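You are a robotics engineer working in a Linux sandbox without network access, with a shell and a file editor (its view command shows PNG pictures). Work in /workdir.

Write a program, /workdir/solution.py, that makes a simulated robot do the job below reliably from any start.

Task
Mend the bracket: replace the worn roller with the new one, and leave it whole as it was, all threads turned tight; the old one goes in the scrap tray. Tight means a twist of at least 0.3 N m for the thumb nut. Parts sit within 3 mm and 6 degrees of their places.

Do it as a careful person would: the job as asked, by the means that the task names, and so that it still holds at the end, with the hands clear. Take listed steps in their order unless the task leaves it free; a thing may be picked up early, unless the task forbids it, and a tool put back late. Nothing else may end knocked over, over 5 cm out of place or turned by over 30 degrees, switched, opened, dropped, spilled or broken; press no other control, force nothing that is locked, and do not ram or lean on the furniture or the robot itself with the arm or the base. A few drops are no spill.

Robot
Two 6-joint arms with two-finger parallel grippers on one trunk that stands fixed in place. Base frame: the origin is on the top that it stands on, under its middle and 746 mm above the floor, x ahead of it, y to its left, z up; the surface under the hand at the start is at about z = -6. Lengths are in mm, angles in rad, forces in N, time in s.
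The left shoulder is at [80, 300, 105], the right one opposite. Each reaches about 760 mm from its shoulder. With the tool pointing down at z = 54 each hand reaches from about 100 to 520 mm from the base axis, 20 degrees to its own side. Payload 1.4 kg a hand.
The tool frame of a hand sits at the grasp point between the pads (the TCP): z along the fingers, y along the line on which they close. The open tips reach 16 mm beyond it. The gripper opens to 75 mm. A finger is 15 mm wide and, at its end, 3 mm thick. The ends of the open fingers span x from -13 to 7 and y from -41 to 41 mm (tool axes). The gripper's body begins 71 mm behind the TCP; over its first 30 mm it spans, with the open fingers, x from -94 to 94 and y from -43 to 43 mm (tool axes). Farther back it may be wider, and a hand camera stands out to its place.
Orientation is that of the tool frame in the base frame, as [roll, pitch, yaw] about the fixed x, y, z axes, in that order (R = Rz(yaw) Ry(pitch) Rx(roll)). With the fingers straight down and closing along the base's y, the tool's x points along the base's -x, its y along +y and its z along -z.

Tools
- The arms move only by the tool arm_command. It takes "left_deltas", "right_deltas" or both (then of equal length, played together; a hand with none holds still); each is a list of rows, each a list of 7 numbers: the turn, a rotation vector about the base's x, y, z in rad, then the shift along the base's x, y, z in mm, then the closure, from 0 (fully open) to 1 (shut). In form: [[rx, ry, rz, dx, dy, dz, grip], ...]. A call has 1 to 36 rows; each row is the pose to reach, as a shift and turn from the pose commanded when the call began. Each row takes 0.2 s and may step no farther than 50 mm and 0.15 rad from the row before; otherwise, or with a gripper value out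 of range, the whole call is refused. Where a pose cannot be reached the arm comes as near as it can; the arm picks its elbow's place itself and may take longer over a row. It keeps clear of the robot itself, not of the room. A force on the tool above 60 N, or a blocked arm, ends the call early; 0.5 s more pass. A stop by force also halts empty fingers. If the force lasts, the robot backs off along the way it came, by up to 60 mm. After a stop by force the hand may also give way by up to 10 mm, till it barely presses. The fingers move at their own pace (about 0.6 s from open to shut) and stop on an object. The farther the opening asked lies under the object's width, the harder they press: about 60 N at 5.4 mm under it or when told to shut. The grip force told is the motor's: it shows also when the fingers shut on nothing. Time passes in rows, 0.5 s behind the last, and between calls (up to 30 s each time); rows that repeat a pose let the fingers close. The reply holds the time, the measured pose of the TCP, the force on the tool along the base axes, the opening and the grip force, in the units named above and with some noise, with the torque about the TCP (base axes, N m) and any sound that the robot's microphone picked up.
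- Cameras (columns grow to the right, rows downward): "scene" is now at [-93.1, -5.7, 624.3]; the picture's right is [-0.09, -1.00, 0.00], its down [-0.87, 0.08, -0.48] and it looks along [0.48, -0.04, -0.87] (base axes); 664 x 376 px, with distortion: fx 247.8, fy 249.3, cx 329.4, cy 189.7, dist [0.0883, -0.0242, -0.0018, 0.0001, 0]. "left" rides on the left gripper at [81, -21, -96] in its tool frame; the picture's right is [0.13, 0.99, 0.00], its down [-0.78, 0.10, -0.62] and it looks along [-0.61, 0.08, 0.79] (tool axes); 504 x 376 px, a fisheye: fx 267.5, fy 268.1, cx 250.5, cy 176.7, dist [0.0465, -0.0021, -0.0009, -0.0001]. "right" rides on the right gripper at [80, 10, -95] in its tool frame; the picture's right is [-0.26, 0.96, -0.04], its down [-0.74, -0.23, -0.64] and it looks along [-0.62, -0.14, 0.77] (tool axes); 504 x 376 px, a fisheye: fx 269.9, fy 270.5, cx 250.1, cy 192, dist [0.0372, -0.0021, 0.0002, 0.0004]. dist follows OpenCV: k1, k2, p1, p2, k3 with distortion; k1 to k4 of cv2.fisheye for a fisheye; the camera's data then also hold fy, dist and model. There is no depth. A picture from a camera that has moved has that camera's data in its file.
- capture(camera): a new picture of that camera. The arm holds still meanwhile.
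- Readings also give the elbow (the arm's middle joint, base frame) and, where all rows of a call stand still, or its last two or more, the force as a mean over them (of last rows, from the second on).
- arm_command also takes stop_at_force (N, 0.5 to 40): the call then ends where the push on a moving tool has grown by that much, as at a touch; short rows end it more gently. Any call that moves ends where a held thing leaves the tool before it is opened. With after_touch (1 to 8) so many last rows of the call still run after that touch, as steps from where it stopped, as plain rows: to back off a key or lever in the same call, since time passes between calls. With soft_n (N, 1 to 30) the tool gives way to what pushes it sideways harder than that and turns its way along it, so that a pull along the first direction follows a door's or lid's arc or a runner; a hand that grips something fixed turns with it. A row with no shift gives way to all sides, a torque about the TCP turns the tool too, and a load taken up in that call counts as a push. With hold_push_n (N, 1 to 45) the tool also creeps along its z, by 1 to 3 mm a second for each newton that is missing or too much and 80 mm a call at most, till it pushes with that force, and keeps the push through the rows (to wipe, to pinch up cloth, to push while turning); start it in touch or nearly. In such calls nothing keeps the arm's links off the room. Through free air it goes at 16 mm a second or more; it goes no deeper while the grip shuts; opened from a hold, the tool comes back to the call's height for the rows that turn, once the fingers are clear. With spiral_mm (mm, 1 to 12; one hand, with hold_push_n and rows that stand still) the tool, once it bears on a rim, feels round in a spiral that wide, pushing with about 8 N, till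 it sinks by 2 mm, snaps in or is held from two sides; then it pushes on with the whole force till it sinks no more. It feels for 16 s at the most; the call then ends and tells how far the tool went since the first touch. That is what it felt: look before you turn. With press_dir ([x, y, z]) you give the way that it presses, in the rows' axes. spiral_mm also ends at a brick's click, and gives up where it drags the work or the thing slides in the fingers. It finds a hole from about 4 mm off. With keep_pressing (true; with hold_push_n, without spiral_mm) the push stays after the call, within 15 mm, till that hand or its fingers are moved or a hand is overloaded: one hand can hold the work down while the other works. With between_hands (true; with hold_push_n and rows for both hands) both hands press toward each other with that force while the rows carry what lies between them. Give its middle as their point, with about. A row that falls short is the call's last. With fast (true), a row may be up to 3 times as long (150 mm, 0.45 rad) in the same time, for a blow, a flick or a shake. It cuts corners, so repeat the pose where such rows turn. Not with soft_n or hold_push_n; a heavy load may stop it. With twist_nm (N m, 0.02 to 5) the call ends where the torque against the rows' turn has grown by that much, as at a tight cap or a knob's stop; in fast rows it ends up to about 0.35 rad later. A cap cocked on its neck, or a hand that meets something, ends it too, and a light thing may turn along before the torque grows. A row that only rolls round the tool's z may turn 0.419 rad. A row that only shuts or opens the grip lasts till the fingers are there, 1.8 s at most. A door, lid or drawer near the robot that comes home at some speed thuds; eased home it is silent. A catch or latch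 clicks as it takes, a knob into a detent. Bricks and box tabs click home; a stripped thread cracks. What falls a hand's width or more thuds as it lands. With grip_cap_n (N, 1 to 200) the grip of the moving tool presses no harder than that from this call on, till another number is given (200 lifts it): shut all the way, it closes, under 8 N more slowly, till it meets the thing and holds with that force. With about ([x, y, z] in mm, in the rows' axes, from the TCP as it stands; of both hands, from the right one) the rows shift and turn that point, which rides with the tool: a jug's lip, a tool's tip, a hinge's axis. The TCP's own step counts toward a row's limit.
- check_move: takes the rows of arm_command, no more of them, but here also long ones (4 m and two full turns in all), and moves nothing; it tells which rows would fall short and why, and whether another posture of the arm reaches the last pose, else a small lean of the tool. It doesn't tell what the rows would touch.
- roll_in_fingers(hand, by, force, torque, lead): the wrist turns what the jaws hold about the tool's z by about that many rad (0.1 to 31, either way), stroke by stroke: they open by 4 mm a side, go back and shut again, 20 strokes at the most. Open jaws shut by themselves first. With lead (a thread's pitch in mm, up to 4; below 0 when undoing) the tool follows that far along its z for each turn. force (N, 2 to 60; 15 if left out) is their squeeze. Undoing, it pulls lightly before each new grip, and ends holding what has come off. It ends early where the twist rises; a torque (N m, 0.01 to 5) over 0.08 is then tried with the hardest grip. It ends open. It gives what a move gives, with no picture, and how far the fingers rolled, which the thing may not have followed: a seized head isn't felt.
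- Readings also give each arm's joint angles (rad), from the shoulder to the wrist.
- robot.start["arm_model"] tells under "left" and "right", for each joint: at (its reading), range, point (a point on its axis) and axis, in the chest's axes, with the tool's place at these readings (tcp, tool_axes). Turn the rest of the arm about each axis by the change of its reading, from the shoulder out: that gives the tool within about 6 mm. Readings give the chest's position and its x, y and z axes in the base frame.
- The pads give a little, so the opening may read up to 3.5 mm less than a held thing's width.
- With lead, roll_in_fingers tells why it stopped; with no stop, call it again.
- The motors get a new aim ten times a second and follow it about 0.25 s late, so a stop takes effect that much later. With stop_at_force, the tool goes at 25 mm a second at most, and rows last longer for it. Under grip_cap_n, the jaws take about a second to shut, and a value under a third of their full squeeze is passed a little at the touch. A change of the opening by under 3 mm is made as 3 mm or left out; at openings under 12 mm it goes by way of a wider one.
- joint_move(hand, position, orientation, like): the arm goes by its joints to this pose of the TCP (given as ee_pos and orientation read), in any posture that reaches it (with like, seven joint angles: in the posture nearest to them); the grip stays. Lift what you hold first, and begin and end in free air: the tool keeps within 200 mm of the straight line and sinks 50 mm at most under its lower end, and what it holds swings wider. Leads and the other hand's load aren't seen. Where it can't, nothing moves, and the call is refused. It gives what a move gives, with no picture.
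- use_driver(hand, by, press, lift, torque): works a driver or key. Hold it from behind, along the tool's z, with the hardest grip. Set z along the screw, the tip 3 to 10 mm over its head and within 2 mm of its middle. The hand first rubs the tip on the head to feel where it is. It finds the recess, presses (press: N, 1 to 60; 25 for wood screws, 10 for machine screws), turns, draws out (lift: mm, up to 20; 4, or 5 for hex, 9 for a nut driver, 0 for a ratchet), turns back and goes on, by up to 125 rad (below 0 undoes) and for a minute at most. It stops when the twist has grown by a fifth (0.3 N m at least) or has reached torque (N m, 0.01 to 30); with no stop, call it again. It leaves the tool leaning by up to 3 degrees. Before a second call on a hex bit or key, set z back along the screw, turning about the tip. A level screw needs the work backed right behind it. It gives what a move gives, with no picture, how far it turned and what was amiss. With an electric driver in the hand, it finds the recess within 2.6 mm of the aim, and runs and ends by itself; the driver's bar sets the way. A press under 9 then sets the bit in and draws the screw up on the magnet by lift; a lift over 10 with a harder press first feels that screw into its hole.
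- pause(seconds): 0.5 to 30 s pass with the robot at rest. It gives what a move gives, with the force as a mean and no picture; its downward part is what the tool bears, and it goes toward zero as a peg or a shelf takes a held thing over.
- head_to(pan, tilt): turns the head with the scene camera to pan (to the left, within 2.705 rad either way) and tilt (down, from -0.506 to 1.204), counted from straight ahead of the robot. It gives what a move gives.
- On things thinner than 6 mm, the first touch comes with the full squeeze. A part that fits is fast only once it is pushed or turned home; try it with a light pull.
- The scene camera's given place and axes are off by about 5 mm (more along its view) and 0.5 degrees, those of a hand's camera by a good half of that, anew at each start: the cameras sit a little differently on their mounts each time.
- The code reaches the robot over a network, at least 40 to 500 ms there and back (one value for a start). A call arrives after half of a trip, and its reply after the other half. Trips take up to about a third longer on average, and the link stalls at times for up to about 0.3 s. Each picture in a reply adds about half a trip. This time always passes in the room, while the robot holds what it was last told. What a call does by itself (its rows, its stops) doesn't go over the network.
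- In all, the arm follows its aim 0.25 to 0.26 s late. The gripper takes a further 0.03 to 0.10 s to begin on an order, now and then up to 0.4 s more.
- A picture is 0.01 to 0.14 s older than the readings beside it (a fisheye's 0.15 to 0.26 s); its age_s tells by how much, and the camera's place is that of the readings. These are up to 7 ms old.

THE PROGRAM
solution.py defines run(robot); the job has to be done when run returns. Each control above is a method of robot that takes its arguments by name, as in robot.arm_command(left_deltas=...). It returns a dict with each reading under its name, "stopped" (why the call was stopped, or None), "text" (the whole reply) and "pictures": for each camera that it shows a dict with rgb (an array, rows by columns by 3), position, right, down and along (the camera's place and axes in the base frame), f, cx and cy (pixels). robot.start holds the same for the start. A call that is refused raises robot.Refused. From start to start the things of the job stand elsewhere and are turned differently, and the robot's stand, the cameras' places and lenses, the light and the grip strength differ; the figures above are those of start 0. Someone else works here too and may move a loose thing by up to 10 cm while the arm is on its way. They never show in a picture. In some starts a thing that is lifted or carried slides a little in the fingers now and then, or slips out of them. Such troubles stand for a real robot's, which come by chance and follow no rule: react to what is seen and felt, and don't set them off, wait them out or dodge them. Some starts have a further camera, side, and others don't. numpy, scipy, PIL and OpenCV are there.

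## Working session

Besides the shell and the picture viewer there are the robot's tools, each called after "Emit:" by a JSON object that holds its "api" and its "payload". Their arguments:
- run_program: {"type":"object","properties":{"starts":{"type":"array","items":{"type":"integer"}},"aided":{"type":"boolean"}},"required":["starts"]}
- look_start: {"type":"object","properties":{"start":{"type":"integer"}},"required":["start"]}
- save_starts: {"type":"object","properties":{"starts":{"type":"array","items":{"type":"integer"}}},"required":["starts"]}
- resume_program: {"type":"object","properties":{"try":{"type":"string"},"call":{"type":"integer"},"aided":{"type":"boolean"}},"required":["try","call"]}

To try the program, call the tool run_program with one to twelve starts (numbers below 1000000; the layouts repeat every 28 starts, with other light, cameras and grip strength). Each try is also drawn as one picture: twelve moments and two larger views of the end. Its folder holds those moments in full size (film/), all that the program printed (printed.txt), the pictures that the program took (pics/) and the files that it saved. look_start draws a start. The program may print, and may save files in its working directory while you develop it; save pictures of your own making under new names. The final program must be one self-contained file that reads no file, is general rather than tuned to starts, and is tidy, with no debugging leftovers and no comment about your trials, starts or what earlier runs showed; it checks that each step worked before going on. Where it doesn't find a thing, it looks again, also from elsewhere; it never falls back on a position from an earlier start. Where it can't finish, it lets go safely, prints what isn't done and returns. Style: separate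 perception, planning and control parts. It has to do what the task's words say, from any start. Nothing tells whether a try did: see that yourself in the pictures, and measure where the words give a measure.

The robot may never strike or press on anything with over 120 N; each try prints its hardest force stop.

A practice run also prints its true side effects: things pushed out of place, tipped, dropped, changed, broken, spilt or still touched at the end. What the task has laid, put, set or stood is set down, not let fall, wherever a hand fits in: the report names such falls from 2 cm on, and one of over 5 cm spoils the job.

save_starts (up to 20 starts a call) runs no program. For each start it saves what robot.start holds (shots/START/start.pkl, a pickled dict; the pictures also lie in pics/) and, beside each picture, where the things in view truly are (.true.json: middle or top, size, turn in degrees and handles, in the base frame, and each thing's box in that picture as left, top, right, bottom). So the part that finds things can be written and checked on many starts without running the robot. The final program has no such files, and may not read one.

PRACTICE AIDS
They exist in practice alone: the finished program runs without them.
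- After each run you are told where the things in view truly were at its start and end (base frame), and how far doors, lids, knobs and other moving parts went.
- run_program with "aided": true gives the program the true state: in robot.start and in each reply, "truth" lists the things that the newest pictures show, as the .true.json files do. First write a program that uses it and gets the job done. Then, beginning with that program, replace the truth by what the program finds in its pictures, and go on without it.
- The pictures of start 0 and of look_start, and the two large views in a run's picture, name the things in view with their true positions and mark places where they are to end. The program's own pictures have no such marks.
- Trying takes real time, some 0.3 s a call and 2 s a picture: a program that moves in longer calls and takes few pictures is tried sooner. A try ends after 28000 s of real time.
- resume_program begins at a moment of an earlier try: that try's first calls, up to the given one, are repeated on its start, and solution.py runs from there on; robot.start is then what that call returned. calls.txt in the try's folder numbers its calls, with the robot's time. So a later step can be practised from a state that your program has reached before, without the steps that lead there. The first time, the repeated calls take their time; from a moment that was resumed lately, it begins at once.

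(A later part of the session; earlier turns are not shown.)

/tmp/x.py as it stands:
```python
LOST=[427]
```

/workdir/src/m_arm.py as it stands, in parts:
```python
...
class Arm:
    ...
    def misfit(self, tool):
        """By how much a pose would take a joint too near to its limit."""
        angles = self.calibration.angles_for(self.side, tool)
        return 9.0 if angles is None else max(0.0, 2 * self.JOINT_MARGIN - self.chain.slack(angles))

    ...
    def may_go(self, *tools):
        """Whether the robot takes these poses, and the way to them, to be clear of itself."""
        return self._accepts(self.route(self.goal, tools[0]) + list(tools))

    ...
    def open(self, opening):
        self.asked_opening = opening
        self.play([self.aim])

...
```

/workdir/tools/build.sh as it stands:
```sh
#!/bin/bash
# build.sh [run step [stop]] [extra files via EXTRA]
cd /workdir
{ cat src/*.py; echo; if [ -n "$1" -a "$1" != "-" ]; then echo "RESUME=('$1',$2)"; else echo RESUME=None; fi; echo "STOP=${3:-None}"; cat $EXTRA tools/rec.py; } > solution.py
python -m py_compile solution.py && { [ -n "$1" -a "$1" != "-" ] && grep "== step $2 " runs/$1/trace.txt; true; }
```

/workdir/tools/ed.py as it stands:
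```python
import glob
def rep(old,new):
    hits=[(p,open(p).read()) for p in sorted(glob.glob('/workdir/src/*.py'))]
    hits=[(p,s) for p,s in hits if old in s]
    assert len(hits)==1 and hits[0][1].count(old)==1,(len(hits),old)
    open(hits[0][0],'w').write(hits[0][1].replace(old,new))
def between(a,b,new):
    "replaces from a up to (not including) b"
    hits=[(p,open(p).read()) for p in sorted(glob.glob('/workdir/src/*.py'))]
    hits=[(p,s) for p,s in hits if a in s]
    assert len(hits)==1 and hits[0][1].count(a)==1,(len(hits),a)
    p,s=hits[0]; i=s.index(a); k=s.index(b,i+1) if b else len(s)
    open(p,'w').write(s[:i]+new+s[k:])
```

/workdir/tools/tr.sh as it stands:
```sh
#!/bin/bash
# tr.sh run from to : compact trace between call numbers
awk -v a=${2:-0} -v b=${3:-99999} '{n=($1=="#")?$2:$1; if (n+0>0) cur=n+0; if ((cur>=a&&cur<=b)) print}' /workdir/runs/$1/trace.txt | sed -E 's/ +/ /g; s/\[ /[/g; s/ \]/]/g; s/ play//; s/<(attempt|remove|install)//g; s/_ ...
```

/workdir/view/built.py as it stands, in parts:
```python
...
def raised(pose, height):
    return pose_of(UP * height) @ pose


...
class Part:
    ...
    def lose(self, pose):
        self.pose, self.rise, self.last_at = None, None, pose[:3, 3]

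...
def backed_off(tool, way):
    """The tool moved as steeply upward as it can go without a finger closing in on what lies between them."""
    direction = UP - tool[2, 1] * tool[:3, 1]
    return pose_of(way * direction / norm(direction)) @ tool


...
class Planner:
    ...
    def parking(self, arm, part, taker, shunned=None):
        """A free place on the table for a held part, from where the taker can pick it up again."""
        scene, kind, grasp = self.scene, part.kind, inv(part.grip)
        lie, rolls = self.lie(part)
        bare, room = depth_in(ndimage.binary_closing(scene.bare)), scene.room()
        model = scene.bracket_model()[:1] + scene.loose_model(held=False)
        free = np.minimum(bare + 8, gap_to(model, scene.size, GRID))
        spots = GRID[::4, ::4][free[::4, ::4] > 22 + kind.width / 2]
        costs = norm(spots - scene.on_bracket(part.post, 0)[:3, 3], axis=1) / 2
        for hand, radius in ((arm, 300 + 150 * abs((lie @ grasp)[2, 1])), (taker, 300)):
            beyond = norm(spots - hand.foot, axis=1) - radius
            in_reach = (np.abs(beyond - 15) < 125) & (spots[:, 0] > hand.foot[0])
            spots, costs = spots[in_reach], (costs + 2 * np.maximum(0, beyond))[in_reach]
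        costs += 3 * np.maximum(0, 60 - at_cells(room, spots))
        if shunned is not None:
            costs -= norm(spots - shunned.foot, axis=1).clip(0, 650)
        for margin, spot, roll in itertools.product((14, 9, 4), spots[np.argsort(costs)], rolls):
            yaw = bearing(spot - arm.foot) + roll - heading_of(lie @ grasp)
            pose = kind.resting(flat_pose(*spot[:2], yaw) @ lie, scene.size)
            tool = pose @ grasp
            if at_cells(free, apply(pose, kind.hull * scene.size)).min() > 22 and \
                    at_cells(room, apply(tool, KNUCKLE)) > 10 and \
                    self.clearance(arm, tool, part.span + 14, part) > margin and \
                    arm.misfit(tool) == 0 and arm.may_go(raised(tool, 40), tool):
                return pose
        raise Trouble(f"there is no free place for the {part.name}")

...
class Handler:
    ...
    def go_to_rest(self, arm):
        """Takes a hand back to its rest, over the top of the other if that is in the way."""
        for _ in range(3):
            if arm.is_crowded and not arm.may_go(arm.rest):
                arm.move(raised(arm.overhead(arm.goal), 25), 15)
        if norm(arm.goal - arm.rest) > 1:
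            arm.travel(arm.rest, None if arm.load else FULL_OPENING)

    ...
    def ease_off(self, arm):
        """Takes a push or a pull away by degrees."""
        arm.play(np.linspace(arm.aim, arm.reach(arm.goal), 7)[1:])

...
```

```bash
cd /workdir && cat src/g_scene.py
```

```text
# ======================================================================================
# Perception: where the things are
# ======================================================================================

FOUND = 0.72  # the share of a part's edges that has to show in a picture
FOUND_TIPPED = 0.57  # the same for a part of a vivid colour that has tipped over into its own shadow
UNSEATED = 0.01  # the rise of a part that is at its seat but not known to be home


class Part:
    """One part. It is held by an arm, on its post at some rise over its seat, lying at a pose, or lost."""

    def __init__(self, name, kind, post=0.0, rise=0.0):
        self.name, self.kind, self.post, self.rise = name, kind, post, rise
        self.pose = self.holder = self.grip = self.first_grip = self.grip_doubt = self.last_at = None
        self.holes, self.misses, self.is_askew = {post + x for x in kind.holes}, [], False

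    @property
    def seated(self):
        return self.rise == 0 and not self.holder

    @property
    def span(self):
        return self.kind.span(inv(self.grip))

    def take(self, arm, grasp):
        self.grip = self.first_grip = inv(grasp)
        self.grip_doubt = spread(1.0, 0.3, 0.5, 0.005, 0.008, 1e-4 if self.kind.is_round else 0.006)
        self.holder, self.pose, self.rise, self.is_askew, arm.load = arm, None, None, False, self

    def lose(self, pose):
        self.pose, self.rise, self.last_at = None, None, pose[:3, 3]

    def miss(self, pose):
        """Notes that it couldn't be picked up where it was seen."""
        self.misses.append(pose[:3, 3])
        self.lose(pose)

    def misses_at(self, point):
        return sum(norm(point - miss) < 25 for miss in self.misses)


class Scene:
    """What is known of the bracket, its parts, the tray and the table, and the looking that updates it."""

    def __init__(self, robot, calibration, arms):
        self.robot, self.calibration, self.arms = robot, calibration, arms
        self.parts = {(kind, post): Part(name, kind, post) for post in (-POST_X, POST_X) for name, kind in (
            ("retaining ring", RING), ("spacer", SPACER), ("bush", BUSH), ("thumb nut", NUT))}
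        self.parts[BRACE, 0] = Part("axle brace", BRACE)
        self.parts[IDLER, 0] = Part("idler arm", IDLER)
        self.tray, self.bracket_found = None, False
        self.bare, self.shaded = np.zeros((2, *GRID.shape[:2]), bool)
        self.fixed_cameras = [name for name in robot.start["pictures"] if name not in calibration.chains]
        for arm in arms:
            mount, quality = find_mount(robot.start["pictures"][arm.side], arm.stated_mount, arm.opening)
            calibration.mounts[arm.side] = mount if quality > 0.5 else arm.stated_mount

    @property
    def size(self):
        return self.calibration.size

    def on_bracket(self, x, z, y=0.0):
        return self.calibration.bracket @ pose_of(np.array([x, y, z]) * self.size)

    def seat(self, part):
        return self.on_bracket(part.post, SEATS[part.kind])

    def pose(self, part):
        if part.holder:
            return part.holder.tool @ part.grip
        return part.pose if part.rise is None else raised(self.seat(part), part.rise)

    def bracket_model(self, but=None):
        parts = [part for part in self.parts.values() if part.seated and part is not but]
        return [(PLATE, self.calibration.bracket)] + [(part.kind.mounted, self.seat(part)) for part in parts]

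    def loose_model(self, but=None, held=True):
        parts = [part for part in self.parts.values() if part is not but and not part.seated
                 and (held if part.holder else self.pose(part) is not None)]
        return [(part.kind.solids, self.pose(part)) for part in parts] + [(TRAY, self.tray)] * (self.tray is not None)

    def over_plate(self, point):
        return (np.abs(apply(inv(self.calibration.bracket), point)[:2]) < PLATE[0].core * self.size).all()

    def in_tray(self, part):
        return part.pose is not None and (np.abs((inv(self.tray) @ part.pose)[:2, 3]) < TRAY[0].core).all()

    def photo(self, arm, picture=None):
        picture = picture or arm.picture()
        photo = Photo(picture, self.calibration.camera(arm.side, arm.angles))
        for corners in hand_pieces(arm.opening):
            photo.block(apply(arm.tool, corners), 3)
        for other in self.arms:
            if other is not arm:
                photo.block_balls(*other.balls())
        return photo

    def fixed_photos(self, pictures=None):
        for name in self.fixed_cameras:
            picture = (pictures or self.robot.capture(camera=name)["pictures"])[name]
            photo = Photo(picture, raised(stated_pose(picture), TABLE_UNDER_BASE))
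            for arm in self.arms:
                photo.block_balls(*arm.balls())
            yield photo

    def find_bracket(self, photo, guesses=None, doubt=spread(5, 5, 15, 0.01, 0.01, 0.03)):
        """Looks for the bracket near some guesses, or for the whole of it anywhere in a photo."""
        best, found = 0.62, None
        back = inv(self.calibration.bracket)
        for guess in guesses or bracket_guesses(photo):
            model = [(solids, guess @ back @ pose) for solids, pose in self.bracket_model()]
            match = photo.match(model, self.size, doubt, good=0.7)
            if match.quality > best and match.count > 150:
                pose = guess @ nudge(match.offset)
                best, found = match.quality, flat_pose(*photo.on_level(photo.pixels(pose[:3, 3]), 0)[:2], yaw_of(pose))
        if found is not None:
            self.calibration.place_bracket(found)
            self.bracket_found = True
        return found is not None

    def follow_bracket(self, photo):
        guesses = [self.calibration.bracket @ flat_pose(0, 0, yaw) for yaw in (0, -0.3, 0.3, -0.6, 0.6)]
        return self.find_bracket(photo, guesses, spread(45, 45, 8, 0.01, 0.01, 0.1))

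    def look_at_bracket(self, arm, shifts=(1, 10, 50)):
        """Corrects the calibration by a picture of the bracket, which may have shifted. None if it isn't seen."""
        calibration, picture = self.calibration, arm.picture()
        photo = self.photo(arm, picture)
        sensitivity = calibration.sensitivity(arm.side, arm.angles)

        def doubt(shift):
            return sensitivity @ calibration.doubt @ sensitivity.T + spread(shift, shift, 0, 0, 0, shift / 200)

        def surprise(shift):
            return match.offset @ np.linalg.solve(doubt(shift), match.offset) + np.linalg.slogdet(doubt(shift))[1]
        for shift in shifts:
            match = photo.match(self.bracket_model(), self.size, doubt(shift), self.loose_model(), good=0.75)
            if match.count * match.quality > 40 and match.quality > 0.6:
                calibration.loosen("bracket", min(shifts, key=surprise) * np.array([1, 1, 1 / 200]))
                calibration.learn(sensitivity, match)
                return self.photo(arm, picture)
        return None

    def blueness(self, pose, photos):
        """How blue the tyre of a roller at this pose looks."""
        samples = []
        for photo in photos:
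            eye = apply(inv(pose), photo.camera[:3, 3])
            band = [along(bearing(eye) + a) * 25 + UP * np.clip(eye[2], 6, 18) for a in np.linspace(-0.9, 0.9, 15)]
            points = apply(pose, np.array(band) * self.size)
            samples += list(photo.tones(points[photo.unhidden(points, self.bracket_model(), self.size)], BLUE))
        return np.median(samples) if samples else np.nan

    def darkness(self, points, photo):
        """How much darker than the bare table some points look."""
        table = GRID[self.bare][::20]
        table = table[photo.shows(table)]
        return np.median(photo.tones(points, DARK)) - np.median(photo.tones(table, DARK)) if len(table) else np.nan

    def has_colour(self, kind, pose, photo):
        """Tells the rollers apart, a nut's red top from its steel foot, and the brace and spacer from mere edges."""
        circle = np.array([along(angle) for angle in range(19)]) * self.size
        middle = apply(pose, kind.middle * self.size)
        if kind is NUT:
            eye = apply(inv(pose), photo.camera[:3, 3])
            is_red = photo.tones(apply(pose, circle * 6.6 + UP * NUT.height * self.size * (eye[2] > 0)), RED) > 0.5
            return abs(eye[2]) < 0.4 * norm(eye) or np.mean(is_red == (eye[2] > 0)) > 0.7
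        if kind is SPACER:
            change = photo.tones(middle + circle * kind.width, np.eye(3)) - photo.tones(middle, np.eye(3))
            stands_alone = np.mean((np.ptp(change, axis=1) < 0.1) & (change.min(1) > -0.1)) < 0.2
            is_dark = self.darkness(middle + 8.6 * circle @ pose[:3, :3].T, photo) > 1.0
            return not is_dark and (stands_alone or is_upright(pose) or at_cells(self.room(), middle) > 25)
        if kind is BRACE:
            return not self.darkness(apply(pose, np.linspace((-80, 0, 5), (80, 0, 5), 15)), photo) < 1.0
        return kind not in (ROLLER, WORN_ROLLER) or (self.blueness(pose, [photo]) > 0.25) == (kind is ROLLER)

    def name_rollers(self, photos):
        """Tells the worn roller from the sound one, whose tyre is blue, and adds them and the new one."""
        blueness = {post: self.blueness(self.on_bracket(post, SEATS[ROLLER]), photos) for post in (-POST_X, POST_X)}
        if not abs(blueness[POST_X] - blueness[-POST_X]) > 0.3:
            raise Trouble("the worn roller can't be told from the sound one")
        post = min(blueness, key=blueness.get)
        self.parts[ROLLER, -post] = Part("sound roller", ROLLER, -post)
        self.parts[ROLLER, post] = Part("new roller", ROLLER, post, rise=None)
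        self.parts[WORN_ROLLER, post] = Part("worn roller", WORN_ROLLER, post)
        return post

    def chart_table(self, photo):
        """Adds the bare table top that a photo shows to the chart, and passes the photo on."""
        if self.bracket_found:
            beside = (np.abs(apply(inv(self.calibration.bracket), GRID)[..., :2]) - PLATE[0].core).max(-1)
            sight = photo.camera[:3, 3] - GRID
            steep = sight[..., 2] > 0.88 * norm(sight, axis=-1)  # nothing tall can hide the table there
            sample = (self.bare | (beside < 80)) & steep if photo.lens.fisheye else (self.bare & steep) | (beside < 80)
            bare, shaded = Overhead(photo, 0).plain(sample & (beside > 10), 0.011)
            self.bare |= bare & (beside > 0)
            self.shaded |= shaded
        return photo

    def room(self):
        """For each cell, its distance from places that aren't known to be free of tall things; negative in them."""
        known = self.bare | (gap_to(self.bracket_model()[:1] + self.loose_model(held=False), self.size, GRID) < 25)
        enclosed = depth_in(depth_in(~known) < 65) > 65
        unknown = ndimage.binary_opening(~(known | (enclosed & self.shaded)), iterations=7)
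        return depth_in(~unknown) - depth_in(unknown)

    def is_free(self, kind, pose, photo):
        """Whether the table is still bare where a part is to lie. If not, the chart loses that place."""
        under = gap_to([(kind.solids, pose)], self.size, GRID) < 8
        things = self.bracket_model() + self.loose_model()
        points = GRID[under][photo.unhidden(GRID[under], things, self.size, margin=7)]
        free = (~at_cells(Overhead(photo, 0).plain(self.bare, 0.024)[0], points)).sum() < 12
        self.bare &= free | ~under
        return free

    def hints(self, part, photo):
        """Patches that look like a part, each as its pixel, the level under it and its bearing."""
        kind, supports = part.kind, self.bracket_model() + [(TRAY, self.tray)] * (self.tray is not None)
        levels, half = np.arange(100.0, -1, -1)[:, None], kind.cue.middle[2]
        alike = [apply(self.pose(other), other.kind.hull * self.size) for other in self.parts.values()
                 if other is not part and other.kind.shows(kind.colour) and self.pose(other) is not None]
        overhead = Overhead(self.chart_table(photo).without(alike), half)
        on_table = self.room() > -kind.cue.width
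        cues = [(kind.cue, kind.colour, on_table)]
        if kind is SPACER:  # against a bright ground only its bore stands out
            cues.append((kind.solids[-1], DARK, on_table & (gap_to(self.loose_model(but=part), self.size, GRID) > 3)))
        blobs = (sorted(((blob.likeness(solid), blob) for blob in overhead.blobs(colour, solid.width, 30, where)),
                        key=score_of, reverse=True) for solid, colour, where in cues)
        for likeness, blob in itertools.chain.from_iterable(blobs):
            pixel = photo.pixels(blob.middle + UP * half)
            ray = photo.on_level(pixel, levels + half)
            first = np.argmax((gap_to(supports, self.size, ray - UP * half) < 1) | (levels[:, 0] == 0))
            if likeness > 0.2 and gap_to(supports, self.size, ray[first]) > 1 and part.misses_at(ray[first]) < 2:
                yield pixel, levels[first, 0], blob.yaw

    def could_lie(self, part, pose, others):
        """Whether a part at this pose rests on something, and isn't sunk into the table, the bracket or its twin."""
        kind, size = part.kind, self.size
        feet, middle = apply(pose, kind.hull * size), apply(pose, kind.middle * size)
        if kind.is_round:
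            feet = np.array([[*middle[:2], feet[:, 2].min()]])
            posts = [self.on_bracket(x, z)[:3, 3] for x in (-POST_X, POST_X) for z in np.arange(0, POST_TOP, 4)]
            if gap_to([(kind.solids, pose)], size, np.array(posts)).min() < 2:
                return False
        taken = self.bracket_model() + [other for other in others if other[0] is kind.solids]
        return -8 < np.minimum(feet[:, 2], gap_to(others, size, feet)).min() < 7 and gap_to(taken, size, middle) > 0

    def fit(self, part, photo, guess, doubts, least_shown):
        """The quality and the pose of a loose part's match near a guess that errs along and about level axes."""
        kind, others = part.kind, self.bracket_model() + self.loose_model(but=part)
        frame = levelled(guess @ pose_of(kind.cue.middle * self.size))
        if norm((frame - photo.camera)[:3, 3]) > 17 * kind.width or \
                photo.shows(apply(guess, kind.hull * self.size)).mean() < least_shown:
            return 0, guess
        sight = np.linspace(apply(guess, kind.hull[::8] * self.size), photo.camera[:3, 3], 20)
        near = [([solid], pose) for solids, pose in others for solid in solids
                if gap_to([([solid], pose)], self.size, sight).min() < 25]
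        match = photo.match([([], frame), (kind.solids, guess)], self.size, spread(*doubts), near, good=0.85)
        pose = frame @ nudge(match.offset) @ inv(frame) @ guess
        credible = match.count > kind.width and (np.abs(match.offset) < 4 * np.array(doubts))[2:].all()
        credible = credible and self.has_colour(kind, pose, photo) and self.could_lie(part, pose, others)
        quality = match.quality + 0.08 * (kind is NUT)  # its knurls stray from a round outline
        return quality * credible, levelled(pose) if pose[2, 2] > np.cos(0.04) else pose

    def fits(self, part, photo, hint, fall=None):
        """Fits of a part at a hint, as it would lie level and upright, or after a fall."""
        kind, (pixel, level, yaw), (roll, pitch) = part.kind, hint, fall or (0, 0)
        lie = kind.resting(pose_of(turn=(0, pitch, 0)) @ pose_of(turn=(roll, 0, 0)), self.size, level)
        middle = apply(lie, kind.cue.middle * self.size)
        if not kind.is_round:
            turns, turn = (2, 0.08) if kind.cue.core.any() else (12, 0.18)
            doubts = (10, 6, 6, 0.25, 0.08, turn) if fall else (10, 6, 2, 0.01, 0.01, turn)
        elif abs(lie[2, 2]) < 0.5:
            turns, doubts = 8, (3, 3, 1, 0.1, 1e-4, 0.25)
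        else:
            turns, doubts = 1, (5, 5, 5, 0.25, 0.25, 1e-4) if fall == PROPPED else (5, 5, 1, 0.002, 0.002, 1e-4)
        for turn in np.arange(turns) * 2 * np.pi / turns:
            place = flat_pose(*photo.on_level(pixel, middle[2])[:2], yaw + turn)
            quality, pose = self.fit(part, photo, place @ flat_pose(*-middle[:2]) @ lie, doubts, 0.8)
            yield quality - 0.06 * bool(fall) - 0.08 * (kind.is_round and fall == PROPPED), pose

    def refit(self, part, photo):
        """The fit of a part near where it lay last. It needs less proof than a new find, the less if found anew."""
        tilt = 0.002 if part.pose[2, 2] > 0.9999 else 0.05
        doubts = (4, 4, 0.5, tilt, tilt, tilt) if part.kind.is_round else (4, 4, 2, tilt + 0.008, tilt + 0.008, 0.03)
        quality, pose = self.fit(part, photo, part.pose, doubts, 0.3)
        credit = (0.17 if part.kind.is_round else 0.1) if is_upright(pose) else 0.05
        return quality + credit + 0.15 * (part.misses_at(pose[:3, 3]) > 0), pose

    def spot(self, part, photo):
        """Looks for a loose part in a photo, first where it lay last, and notes its pose."""
        best = (0, None) if part.pose is None else self.refit(part, photo)
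        if best[0] < FOUND or not is_upright(best[1]):
            hints, room = list(self.hints(part, photo))[:25 if part.kind is SPACER else 4], self.room()
            for falls, hint in [([None], hint) for hint in hints] + [(part.kind.falls, hint) for hint in hints[:4]]:
                fits = (fit for fall in falls if best[0] < 0.9 for fit in self.fits(part, photo, hint, fall))
                on_table = (fit for fit in fits if at_cells(room, fit[1][:3, 3]) > 20 - 1.3 * part.kind.cue.width)
                best = max([best, *on_table], key=score_of)
        if best[0] >= FOUND or (part.kind.is_vivid and best[0] >= FOUND_TIPPED and not is_upright(best[1])):
            part.pose = best[1]
            return True
        return self.spot_in_tray(part, photo)

    def is_gone(self, part, photo):
        """Looks once more at a loose part. It doesn't count as gone where its place is hidden."""
        hull, others = apply(part.pose, part.kind.hull * self.size), self.bracket_model() + self.loose_model(but=part)
        return photo.unhidden(hull, others, self.size).mean() > 0.3 and not self.spot(part, photo)

    def neighbours(self, part, reach):
        """The loose parts that lie within a reach of where this one is gripped, the nearest first."""
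        gaps = {other: gap_to([(other.kind.solids, other.pose)], self.size, apply(part.pose, part.kind.waist))
                for other in self.parts.values() if other is not part and other.pose is not None}
        return [other for other in sorted(gaps, key=gaps.get) if gaps[other] < reach and other.kind is not WORN_ROLLER]

    def spot_in_tray(self, part, photo):
        """Looks for the worn roller as a patch of its size that covers the tray's red floor."""
        if part.kind is not WORN_ROLLER or self.tray is None:
            return False
        self.spot_tray(photo)
        points = GRID + 20 * UP
        floor = (np.abs(apply(inv(self.tray), GRID)[..., :2]) < TRAY[0].core - 8).all(-1) & photo.shows(points)
        redness = photo.tones(points, RED)
        red = np.percentile(redness[floor], 80) if floor.sum() > 600 else 0
        depth = depth_in(floor & ndimage.binary_closing(redness < 0.75 * red, iterations=2))
        if red < 0.65 or not 20 < depth.max() < 40:
            return False
        part.pose = flat_pose(*GRID[depth == depth.max()][0, :2], z=TRAY_FLOOR)
        return True

    def spot_tray(self, photo):
        tray = find_tray(photo)
        self.tray = self.tray if tray is None else tray
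        return tray is not None

    def gauge(self, part, photo):
        """Measures how a held part sits in the fingers. Tells whether it was seen there."""
        model = [([solid.tinted(EITHER) for solid in part.kind.solids], self.pose(part))]
        loose = spread(3, 0.5, 3, 0.01, 0.04, 1e-4 if part.kind.is_round else 0.015)
        match = photo.match(model, self.size, loose, good=0.85)
        if match.quality < 0.55 or match.offset[2] > 5 or norm(match.offset[:3]) > 12:
            return False
        expected = six_of(inv(part.grip) @ part.first_grip)
        surprise = match.offset - expected
        if surprise @ np.linalg.solve(part.grip_doubt + inv(match.information + inv(loose)), surprise) > 30:
            part.first_grip = part.grip = part.grip @ nudge(match.offset)
        else:
            firmness = inv(part.grip_doubt)
            blend = np.linalg.solve(match.information + firmness, match.pull + firmness @ expected)
            part.grip = part.grip @ nudge(blend)
        return True

    def match_on_post(self, part, photo, rise, doubt):
        model = [(part.kind.mounted, raised(self.seat(part), rise))]
        others = self.bracket_model(but=part) + self.loose_model(but=part)
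        tilt = 0.02 if rise else 0.005
        return photo.match(model, self.size, spread(0.4, 0.4, doubt, tilt, tilt, 0.005), others, good=0.85)

    def height_over_seat(self, part, photo):
        """How far a part that is on its post stands above its seat; None if it isn't seen there."""
        best = 0.48, None
        for guess in np.arange(0, POST_TOP - SEATS[part.kind], 8):
            if best[0] < 0.8:
                match = self.match_on_post(part, photo, guess, 4)
                rise = guess + match.offset[2]
                best = max(best, ((match.quality - 0.15 * bool(guess)) * (rise > -4), rise), key=score_of)
        return best[1]

    def missing_under(self, part, photo):
        """The part on which this one is to lie, if a photo shows that it is gone."""
        below = [other for other in self.parts.values()
                 if other.seated and other.last_at is not None and other.holes & part.holes]
        for other in sorted(below, key=lambda other: SEATS[other.kind])[-1:]:
            match = self.match_on_post(other, photo, 0, 2)
            if match.count >= 15 and match.quality < 0.25:
                return other
        return None
```

```bash
cd /workdir && W=140 tools/tr.sh 035_start225 462 1000 | grep -v -e ' match ' -e settle -e '\[move<pick' -e 'travel<look' -e 'check_move' | head -40; echo; W=130 tools/tr.sh 036_start228 0 1000 | grep -v -e ' match ' -e settle -e '\[move<pick' -e 'travel<look' -e 'check_move' -e go_to_rest | head -80; grep -c check_move runs/036_start228/trace.txt
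```

```text
 462 gauge True r tips [29.1 -109.4 22.9] F [0.4, 0.0, 0.2] Tz 0.04 g 52.9 o 23.5 part [53.6 -107.6 19.5 16.7 -109.7 19.5]
 463 [move<set_down<lay_aside] r tips [28.9 -110.2 10.8] F [1.1, 0.7, -1.0] Tz 0.0 g 53.2 o 23.5 part [53.4 -108.3 7.2 16.5 -110.4 7.3]
 464 [move<set_down<lay_aside] r tips [29.3 -109.8 3.3] F [-2.1, -0.3, 3.5] Tz 0.01 g 53.2 o 23.5 part [53.8 -108. -0.3 16.8 -110. -0.2]
 465 [move<set_down<lay_aside] r tips [28.4 -110. 3.3] F [-1.5, -0.3, 2.8] Tz 0.05 g 53.1 o 23.5 part [52.9 -108.1 -0.2 16. -110.2 -0.2]
 466 [open<let_go<release] r tips [28.7 -109.2 2.4] F [0.3, 0.1, 0.6] Tz -0.01 g 0.1 o 37.6
 467 [move<set_down<lay_aside] r tips [30.4 -111. 48.1] F [-0.6, -0.1, 0.5] Tz 0.01 g 0.0 o 37.6
 468 spot idler arm True [206.5 -119.4 -0.6]
 470 [move<travel<pick_up] r tips [29.1 -110.3 137.1] F [0.0, -0.6, -0.7] Tz -0.01 g 0.2 o 37.6
 471 [travel<pick_up<fetch] r tips [29.4 -109.9 78.1] F [0.0, -0.3, 0.1] Tz 0.0 g 0.1 o 74.6
 472 spot idler arm True [206.4 -118.4 -0.8]
 474 spot idler arm True [205.1 -118.5 0.1]
 480 [shut<grip<pick_up] r tips [28.3 -110.7 3.1] F [0.1, -0.2, 0.5] Tz -0.06 g 53.2 o 23.5
 # 483 arm_command ['stopped in row 4 (right hand): the held thing left the tool; the commanded pose is now the measured one']
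 484 [open<let_go<_command] r tips [28.4 -109.5 98.7] F [-0.2, -0.1, 1.4] Tz 0.04 g 0.0 o 38.1
While trying to take off the idler arm: the idler arm slipped out of the fingers
 488 spot idler arm True [209.8 -123.2 -1.4]
 490 [travel<pick_up<fetch] r tips [34.4 -107.2 80.3] F [0.2, 0.2, 1.3] Tz -0.01 g 0.1 o 75.0
 491 spot idler arm True [209.2 -124.9 -1.]
 494 spot idler arm True [208.7 -125.4 -0.2]
 498 [shut<grip<pick_up] r tips [36. -111. 3.5] F [0.2, 0.1, 0.4] Tz -0.02 g 53.6 o 23.3
 501 [travel<lay_aside] r tips [211.7 -204.6 141.6] F [1.1, -0.5, 0.5] Tz 0.01 g 53.1 o 23.3 part [236.4 -198.8 137.8 200.3 -207.3 137.9]
 503 [move<set_down<lay_aside] r tips [212.5 -204.9 23.4] F [-0.2, -0.3, 0.0] Tz 0.01 g 52.7 o 23.3 part [237.2 -199.2 19.9 201.1 -207.6 19.
 504 gauge True r tips [212.4 -204.8 23.8] F [-0.2, -0.3, 0.0] Tz 0.01 g 52.7 o 23.3 part [236.8 -199.4 20.7 200.7 -207.9 20.4]
 505 [move<set_down<lay_aside] r tips [212.1 -204.8 12.4] F [0.5, 0.3, -1.0] Tz 0.01 g 53.0 o 23.3 part [236.4 -199.5 9.2 200.4 -207.9 9.]
 507 [move<set_down<lay_aside] r tips [209.9 -204.2 3.3] F [-0.7, -0.3, 5.4] Tz 0.01 g 52.6 o 23.3 part [234.3 -198.9 0. 198.3 -207.3 -0.1]
 508 [move<set_down<lay_aside] r tips [209.9 -204.3 3.5] F [0.0, -0.7, 1.5] Tz -0.01 g 52.9 o 23.3 part [234.2 -199. 0.2 198.2 -207.4 0.2]
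 509 [open<let_go<release] r tips [210. -203.8 2.2] F [-0.4, 1.3, -0.9] Tz 0.0 g 0.0 o 37.4
 510 [move<set_down<lay_aside] r tips [208.1 -205.1 47.7] F [-1.4, -0.1, -0.6] Tz 0.01 g 0.1 o 37.4
 511 spot idler arm True [197.2 -316.6 0.1]

== step 4 take off the idler arm call 287 t 0 size 0.9490 bracket [273.55 -144.85 -50.46]
 327 spot idler arm False 
 330 spot idler arm False 
 333 spot idler arm False 
 334 spot idler arm False 
 339 spot idler arm False 
 340 spot idler arm False 
 343 spot idler arm False 
 346 spot idler arm False 
 349 spot idler arm False 
 352 spot idler arm False 
 355 spot idler arm False 
 358 spot idler arm False 
 361 spot idler arm False 
 365 spot idler arm False 
 368 spot idler arm False 
 371 spot idler arm False 
 374 spot idler arm False 
 376 spot idler arm True [129.3 -412.2 36.9]
 379 spot bush True [232. -448.9 -0.4]
 379 spot bush True [225.2 -403.9 0.2]
 379 spot thumb nut True [276. -426.9 -0.8]
 381 [travel<pick_up<pick_up_somehow] r tips [176.9 -264.4 85.2] F [1.1, -0.4, 0.1] Tz 0.01 g 0.1 o 75.0
 382 spot idler arm True [128.5 -411.2 38.4]
 384 spot idler arm True [129.1 -411.2 37.2]
 388 [shut<grip<pick_up] r tips [175.7 -264.3 10.9] F [-1.0, 0.5, 0.9] Tz 0.03 g 44.9 o 24.2
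 403 [travel<lay_aside<fetch] r tips [336.5 -302.9 158.5] F [0.8, -0.6, -1.5] Tz 0.03 g 45.2 o 24.2 part [339.4 -277.2 161.9 325.8
 405 [move<set_down<lay_aside] r tips [332.9 -305.6 43.3] F [-1.0, -0.2, 0.4] Tz 0.05 g 44.8 o 24.2 part [335.9 -280. 46.5 322.1 -
 406 gauge True r tips [332.3 -305.1 43.4] F [-1.0, -0.2, 0.4] Tz 0.05 g 44.8 o 24.2 part [334.1 -280.1 47.3 320.3 -314.4 47.1]
 407 [move<set_down<lay_aside] r tips [335.1 -304.3 31.2] F [0.7, 0.4, -1.5] Tz -0.01 g 45.6 o 24.2 part [336.9 -279.2 34.8 323. -
 410 [move<set_down<lay_aside] r tips [341.9 -305.7 29.6] F [0.9, 0.4, -0.2] Tz 0.02 g 45.3 o 24.2 part [343.7 -280.5 32.9 329.5 -
 411 [move<set_down<lay_aside] r tips [341.2 -304.7 29.4] F [0.1, 0.7, -1.5] Tz 0.04 g 45.4 o 24.2 part [343. -279.5 32.7 328.8 -3
 412 [open<let_go<release] r tips [340.3 -306.3 28.7] F [0.5, -0.3, -0.3] Tz 0.02 g 0.1 o 38.2
 413 [move<set_down<lay_aside] r tips [300.2 -290.6 48.3] F [1.2, -0.6, -1.7] Tz 0.0 g 0.0 o 38.2
 414 spot idler arm False 
While trying to take off the idler arm: the idler arm didn't stay where it was put
 418 spot idler arm True [191.5 -584.9 19.6]
 420 [travel<pick_up<pick_up_somehow] r tips [325.7 -298.2 97.7] F [0.5, -0.5, 0.4] Tz 0.01 g 0.1 o 75.0
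 421 spot idler arm True [190.4 -582.4 20.4]
 424 spot idler arm False 
 428 spot idler arm True [192.4 -585. 18.1]
 430 [travel<pick_up<pick_up_somehow] r tips [325.6 -295.3 93.9] F [-0.1, 0.7, -0.3] Tz -0.01 g 0.0 o 75.0
 431 spot idler arm True [189.7 -583. 18.5]
 433 spot idler arm True [186.7 -581.8 17.6]
 437 [shut<grip<pick_up] r tips [320.3 -297.1 15.2] F [0.8, -0.6, -0.1] Tz -0.03 g 48.6 o 7.4
 440 [travel<lay_aside<fetch] r tips [320.2 -213.5 141.2] F [0.4, -0.6, -2.1] Tz 0.01 g 48.2 o 7.4 part [310.6 -190.8 136.6 325.8 
 442 [move<set_down<lay_aside] r tips [319.6 -214. 25.8] F [0.1, -0.7, -0.7] Tz 0.0 g 47.8 o 7.4 part [310.1 -191.3 21. 325.3 -225
 443 gauge True r tips [318.9 -214.8 25.6] F [0.1, -0.7, -0.7] Tz 0.0 g 47.8 o 7.4 part [311.1 -193.6 17.3 325.5 -227.7 17.3]
 444 [move<set_down<lay_aside] r tips [318.1 -212.4 17.4] F [-0.2, 0.2, 0.0] Tz -0.03 g 48.3 o 7.4 part [310. -191.2 9.4 325.2 -22
 447 [move<set_down<lay_aside] r tips [319. -212.2 10.7] F [-0.7, -0.5, 0.2] Tz 0.02 g 48.4 o 7.4 part [310.9 -191.1 2.5 326.3 -22
 448 [move<set_down<lay_aside] r tips [321.2 -212.2 10.4] F [-0.5, -0.7, 0.3] Tz 0.04 g 48.0 o 7.4 part [313.2 -191.1 2. 328.6 -22
 449 [move<set_down<lay_aside] r tips [321. -212.3 10.5] F [-0.1, -0.3, 0.7] Tz -0.02 g 48.1 o 7.4 part [313.1 -191.1 2.1 328.5 -2
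 450 [open<let_go<release] r tips [322.8 -211.9 14.7] F [0.0, 0.3, 0.9] Tz 0.0 g 0.4 o 20.4
 451 [move<set_down<lay_aside] r tips [285.3 -230. 34.8] F [-0.1, -0.8, -1.6] Tz -0.07 g 0.0 o 20.4
 452 spot idler arm False 
While trying to take off the idler arm: the idler arm didn't stay where it was put
 456 spot idler arm True [271.8 -561.4 -0.7]
 459 spot thumb nut True [276.4 -426. -0.9]
 459 spot bush True [233.3 -448.6 -0.3]
 461 [travel<pick_up<fetch] r tips [305.4 -219.2 83.] F [1.5, 0.0, 1.1] Tz 0.01 g 0.1 o 75.0
 462 spot idler arm True [271.1 -561.6 -0.]
 465 spot idler arm True [271.9 -561.5 0.3]
 469 [shut<grip<pick_up] r tips [302.7 -219.5 2.6] F [0.7, 0.3, 1.6] Tz 0.01 g 46.0 o 24.1
 472 [travel<lay_aside] r tips [187.8 -280.9 138.2] F [0.5, -0.5, -0.6] Tz 0.01 g 46.5 o 24.1 part [211.5 -287.1 136.2 175.7 -277.
 474 [move<set_down<lay_aside] r tips [186.5 -282.2 19.6] F [0.5, 0.3, -0.6] Tz -0.01 g 45.5 o 24.1 part [210.1 -288.6 17.6 174.4 
 475 gauge True r tips [186.3 -282.5 19.9] F [0.5, 0.3, -0.6] Tz -0.01 g 45.5 o 24.1 part [210.4 -289. 16.7 174.7 -279.3 16.6]
 476 [move<set_down<lay_aside] r tips [187.2 -280.5 9.4] F [-0.5, 0.5, -0.1] Tz 0.03 g 46.1 o 24.1 part [211.4 -287. 6.3 175.6 -27
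 478 [move<set_down<lay_aside] r tips [185.1 -281.3 2.5] F [0.4, -0.6, 2.7] Tz 0.0 g 45.7 o 24.1 part [209.3 -287.8 -0.8 173.5 -27
 479 [move<set_down<lay_aside] r tips [185. -281.5 2.6] F [-0.4, 1.1, 1.4] Tz 0.03 g 46.2 o 24.1 part [209.1 -288. -0.6 173.4 -278
 480 [open<let_go<release] r tips [184.9 -281.3 2.5] F [0.5, 0.7, 0.7] Tz 0.01 g 0.0 o 38.1
 481 [move<set_down<lay_aside] r tips [183.9 -281.1 47.] F [-0.7, 0.6, -1.1] Tz -0.02 g 0.1 o 38.1
 482 spot idler arm True [151.3 -389.8 0.2]
12
```

```bash
cd /workdir && python - <<'E'
import sys; sys.path.insert(0,'tools')
from ed import *
rep("arm.misfit(tool) == 0 and arm.may_go(raised(tool, 40), tool):","arm.misfit(tool) == 0 and arm.may_go(raised(tool, 40), tool, backed_off(tool, 50)):")
E
python tools/unused.py; grep -v '^ ' runs/030_start232/trace.txt | cut -c1-130 | uniq -c; grep -B1 'slipped out' runs/030_start232/trace.txt | cut -c1-150
```

```text
unused ['_', '__init__', 'run']
2402 lines; long: []
      1 == step -1 find the things call 0 t 0 size 0.9600 bracket [0. 0. 0.]
      1 == step 0 take off the thumb nut call 21 t 39.1 size 0.9272 bracket [ 378.22 -135.77  -92.88]
      1 While trying to take off the thumb nut: the right arm was stopped in row 6 (left hand): the arm was blocked (arm near the other ar
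      4 While trying to take off the thumb nut: the left arm falls short of its goal
      1 Not done take off the thumb nut
```

```bash
cd /workdir && grep -n 'While trying' runs/030_start232/trace.txt | head -2; n=$(grep -n 'While trying' runs/030_start232/trace.txt | head -1 | cut -d: -f1); sed -n "$((n-22)),$((n+8))p" runs/030_start232/trace.txt | grep -v ' match ' | sed 's/err \[[^]]*\]//' | cut -c1-260
```

```text
98:While trying to take off the thumb nut: the right arm was stopped in row 6 (left hand): the arm was blocked (arm near the other arm); the commanded pose is now the measured one
102:While trying to take off the thumb nut: the left arm falls short of its goal
 77 play [move<regrip_nut<unscrew] r tips [-95.5  -0.3 108.5]  F [0.8, 1.5, 0.2] Tz -0.01 g 0.0 o 41.2
 78 play [shut<grip<regrip_nut] r tips [-96.   -0.3 109.7]  F [1.4, 1.2, 0.8] Tz 0.03 g 16.4 o 26.4
 79 play [turn_nut<unscrew<remove] r tips [-94.4  -0.7 110.4]  F [-1.4, -1.9, -3.2] Tz -0.03 g 16.5 o 26.4 part [-95.1  -1.5  99.8]
 80 play [move<unscrew<remove] r tips [-95.3  -0.2 110.1]  F [2.3, 1.0, 0.9] Tz -0.01 g 16.1 o 26.4 part [-96.1  -0.9  99.6]
 81 play [open<let_go<release] r tips [-94.4  -0.5 109.4]  F [1.2, 0.5, 0.2] Tz 0.04 g 0.1 o 41.2
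 82 play [turn_nut<regrip_nut<unscrew] r tips [-95.2   0.1 108.8]  F [1.3, 0.9, 0.3] Tz 0.02 g 0.0 o 41.2
 84 play [move<regrip_nut<unscrew] r tips [-95.   -0.  108.7]  F [1.0, 0.9, 0.3] Tz -0.01 g 0.1 o 41.2
 85 play [shut<grip<regrip_nut] r tips [-95.5  -0.5 109. ]  F [-3.4, -1.5, 0.3] Tz 0.03 g 17.0 o 26.4
 86 play [turn_nut<unscrew<remove] r tips [-94.2  -1.  110.4]  F [-2.5, -2.6, -6.1] Tz 0.0 g 16.3 o 26.4 part [-94.7  -1.6 101.2]
 87 play [move<unscrew<remove] r tips [-95.6  -0.9 110.3]  F [1.8, 2.2, 1.0] Tz 0.01 g 17.0 o 26.4 part [-96.2  -1.4 101.1]
 88 play [open<let_go<release] r tips [-94.5  -0.2 109.2]  F [-0.1, -0.2, -1.2] Tz -0.03 g 0.0 o 41.2
 89 play [turn_nut<regrip_nut<unscrew] r tips [-95.7  -0.8 109.6]  F [1.0, -0.2, 0.5] Tz -0.04 g 0.1 o 41.2
 91 play [move<regrip_nut<unscrew] r tips [-95.6  -0.7 109.7]  F [0.2, 0.4, 0.4] Tz 0.03 g 0.0 o 41.2
 92 play [shut<grip<regrip_nut] r tips [-95.   -0.2 110.8]  F [-0.7, -0.3, 0.8] Tz 0.0 g 16.0 o 26.4
 93 play [turn_nut<unscrew<remove] r tips [-94.7  -0.9 118.8]  F [-0.5, -1.3, -1.9] Tz 0.04 g 16.0 o 26.4 part [-94.8  -1.  108.5]
   # 94 arm_command ['stopped in row 4 (right hand): the held thing left the tool; the commanded pose is now the measured one']
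 95 play [open<let_go<_command] r tips [-93.1  -0.  135.6]  F [0.2, -0.6, 0.0] Tz -0.03 g 0.1 o 40.6
 96 play [travel<_dropping<go_to_rest] r tips [-93.8   1.4 142. ]  F [1.3, 0.3, -0.1] Tz 0.01 g 0.0 o 40.6
   # 97 arm_command ['right hand out of reach, approached as far as the arm can: row 6 (row 6: the arm would meet the other arm; short by 18.0 mm and 0.0 rad)', 'stopped in row 6 (left hand): the arm was blocked (arm near the other arm); the commanded pose is 
While trying to take off the thumb nut: the right arm was stopped in row 6 (left hand): the arm was blocked (arm near the other arm); the commanded pose is now the measured one
   # 98 arm_command ['left hand out of reach, approached as far as the arm can: row 5 (row 5: the arm would meet the other arm; short by 13.0 mm and 0.0 rad)']
 98 play [travel<_dropping<go_to_rest] l tips [-49.7 -46.3  80.8]  F [-0.2, 0.1, -2.9] Tz -0.02 g 0.1 o 14.3
 99 play [travel<_dropping<go_to_rest] l tips [-48.9 -47.1  48.3]  F [0.2, -0.1, 0.7] Tz -0.03 g 0.0 o 14.3
While trying to take off the thumb nut: the left arm falls short of its goal
   # 100 arm_command ['left hand out of reach, approached as far as the arm can: row 3 (row 3: the arm would meet the other arm; short by 7.0 mm and 0.0 rad)']
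 100 play [travel<_dropping<go_to_rest] l tips [-55.  -50.1  82.4]  F [0.3, 0.9, -2.1] Tz -0.04 g 0.1 o 14.3
 101 play [travel<_dropping<go_to_rest] l tips [-56.2 -50.8  42.6]  F [0.0, 0.7, 0.5] Tz 0.01 g 0.1 o 14.3
While trying to take off the thumb nut: the left arm falls short of its goal
```

```bash
cd /workdir && cat tools/lost.py tools/drop.py; echo "LOST=[95]" > /tmp/x.py; EXTRA="/tmp/x.py tools/lost.py" tools/build.sh 030_start232 0 1
```

```text
# ---- development only: resume in the middle of a step, with the step's part lost under the hand
_td=Job.track_down
def _lost(s,part):
    if LOST:
        _R[0].n=LOST.pop(); r=_R[0]._r.start
        for a in s.arms: a._read(r); a.aim=a.angles; a.asked_opening=a.opening; a.aim_is_unsure=True
        s.worker.goal=s.worker.tool; part.lose(s.worker.tool)
    return _td(s,part)
Job.track_down=_lost
ATTEMPTS=5
def _gu(s,undone): print('Not done',undone[0])
Job.give_up=_gu

# ---- development only: lets carried parts fall on purpose, to practise finding them again
_travel=Arm.travel; _drops={}
def _dropping(self,tool,opening=None):
    if 'rng' not in _drops:
        _drops['rng']=r=np.random.default_rng(int(_R[0].start['pictures']['scene']['rgb'].sum())+DROP_SEED); _drops['todo']=list(r.choice(DROP_STEPS,DROP_COUNT,replace=DROP_COUNT>len(DROP_STEPS)))
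    k=_K[0]-1
    if self.load and k in _drops['todo']:
        _drops['todo'].remove(k); up,over=self.overhead(self.goal),self.overhead(tool)
        way=self.line(self.goal,up,20); arc=self.arc(up,over); way+=arc[:int(len(arc)*_drops['rng'].uniform(0.1,1))]
        self.follow(way[:-2] or way); self.goal=way[-1]
        steps=self._steps([self.reach(t) for t in way[-2:]],1); rows=self._rows(steps)
        for row in rows[self.side+'_deltas']: row[6]=float(1-(self.load.kind.width+8)/75)
        self.robot.arm_command(**rows); self.aim=steps[-1]; print('DROP',k,self.load.name,(apply(inv(self.calibration.bracket),tips_of(self.goal))).round())
        return self.open(self.load.kind.width+8)
    return _travel(self,tool,opening)
Arm.travel=_dropping
== step 0 take off the thumb nut call 21 t 39.1 size 0.9272 bracket [ 378.22 -135.77  -92.88]
```

```bash
cd /workdir && python - <<'E'
s=open('tools/lost.py').read()
s=s.replace("s.worker.goal=s.worker.tool; part.lose(s.worker.tool)\n","s.worker.goal=s.worker.tool; part.lose(s.worker.tool)\n        if globals().get('HELD'): s.helper.goal=s.helper.tool; s.go_to_rest(s.worker); s.ease_off(s.helper); s.go_to_rest(s.helper)\n")
open('tools/lost.py','w').write(s)
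E
echo "LOST=[95]; HELD=1" > /tmp/x.py; EXTRA="/tmp/x.py tools/lost.py" tools/build.sh 030_start232 0 1
```

```text
== step 0 take off the thumb nut call 21 t 39.1 size 0.9272 bracket [ 378.22 -135.77  -92.88]
```

Emit:
{"api": "resume_program", "payload": {"try": "030_start232", "call": 95}}

```text
start 232: the program ran to its end; ended at 361 s after 88 calls; force stops 0; side effects: none; picture: runs/038_start232/film.png
truly, at the start (base frame, mm): bracket plate middle [389.0, -139.0, 45.0], turned -93.0 degrees; new roller middle [463.0, -453.0, 5.0], turned 162.0 degrees; roller middle [384.0, -227.0, 27.0], turned -93.0 degrees; axle brace middle [389.0, -139.0, 67.0], turned -93.0 degrees; idler arm middle [391.0, -90.0, 83.0], turned -93.0 degrees; damping bush middle [393.0, -50.0, 79.0], turned -93.0 degrees; damping bush middle [384.0, -227.0, 79.0], turned -93.0 degrees; retaining ring middle [393.0, -50.0, 43.0], turned -93.0 degrees; retaining ring middle [384.0, -227.0, 43.0], turned -93.0 degrees; thumb nut middle [393.0, -50.0, 94.0], turned 0.0 degrees; thumb nut middle [384.0, -227.0, 94.0], turned -146.0 degrees; worn roller middle [393.0, -50.0, 27.0], turned -93.0 degrees; scrap top [502.0, 270.0, -2.0], turned -79.0 degrees; scrap tray middle [502.0, 270.0, 9.0], turned -79.0 degrees; leaflet middle [642.0, -49.0, 127.0], turned -99.0 degrees; drum belt box middle [677.0, -576.0, 24.0], turned -122.0 degrees
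truly, at the end (base frame, mm): bracket plate middle [425.0, -113.0, 45.0], turned -52.0 degrees; new roller middle [463.0, -453.0, 5.0], turned 162.0 degrees; roller middle [480.0, -182.0, 27.0], turned -52.0 degrees; nylon spacer middle [370.0, -43.0, 52.0], turned -51.0 degrees; nylon spacer middle [480.0, -182.0, 52.0], turned -52.0 degrees; axle brace middle [425.0, -113.0, 67.0], turned -52.0 degrees; idler arm middle [395.0, -75.0, 83.0], turned -52.0 degrees; damping bush middle [371.0, -43.0, 79.0], turned -52.0 degrees; damping bush middle [480.0, -182.0, 79.0], turned -52.0 degrees; retaining ring middle [370.0, -43.0, 43.0], turned -52.0 degrees; retaining ring middle [480.0, -182.0, 43.0], turned -52.0 degrees; thumb nut middle [331.0, -318.0, 3.0], turned 98.0 degrees; thumb nut middle [480.0, -182.0, 94.0], turned -105.0 degrees; worn roller middle [370.0, -43.0, 27.0], turned -52.0 degrees; scrap top [502.0, 270.0, -2.0], turned -79.0 degrees; scrap tray middle [502.0, 270.0, 9.0], turned -79.0 degrees
While trying to take off the thumb nut: the right arm was stopped in row 5 (left hand): the arm was blocked (arm near the other arm); the commanded pose is now the measured one
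While trying to take off the thumb nut: the thumb nut slipped out of the fingers
While trying to take off the thumb nut: the bracket isn't where it was
['== step 0 take off the thumb nut call 21 t 0 size 0.9272 bra']
real 276 cpu 15
```

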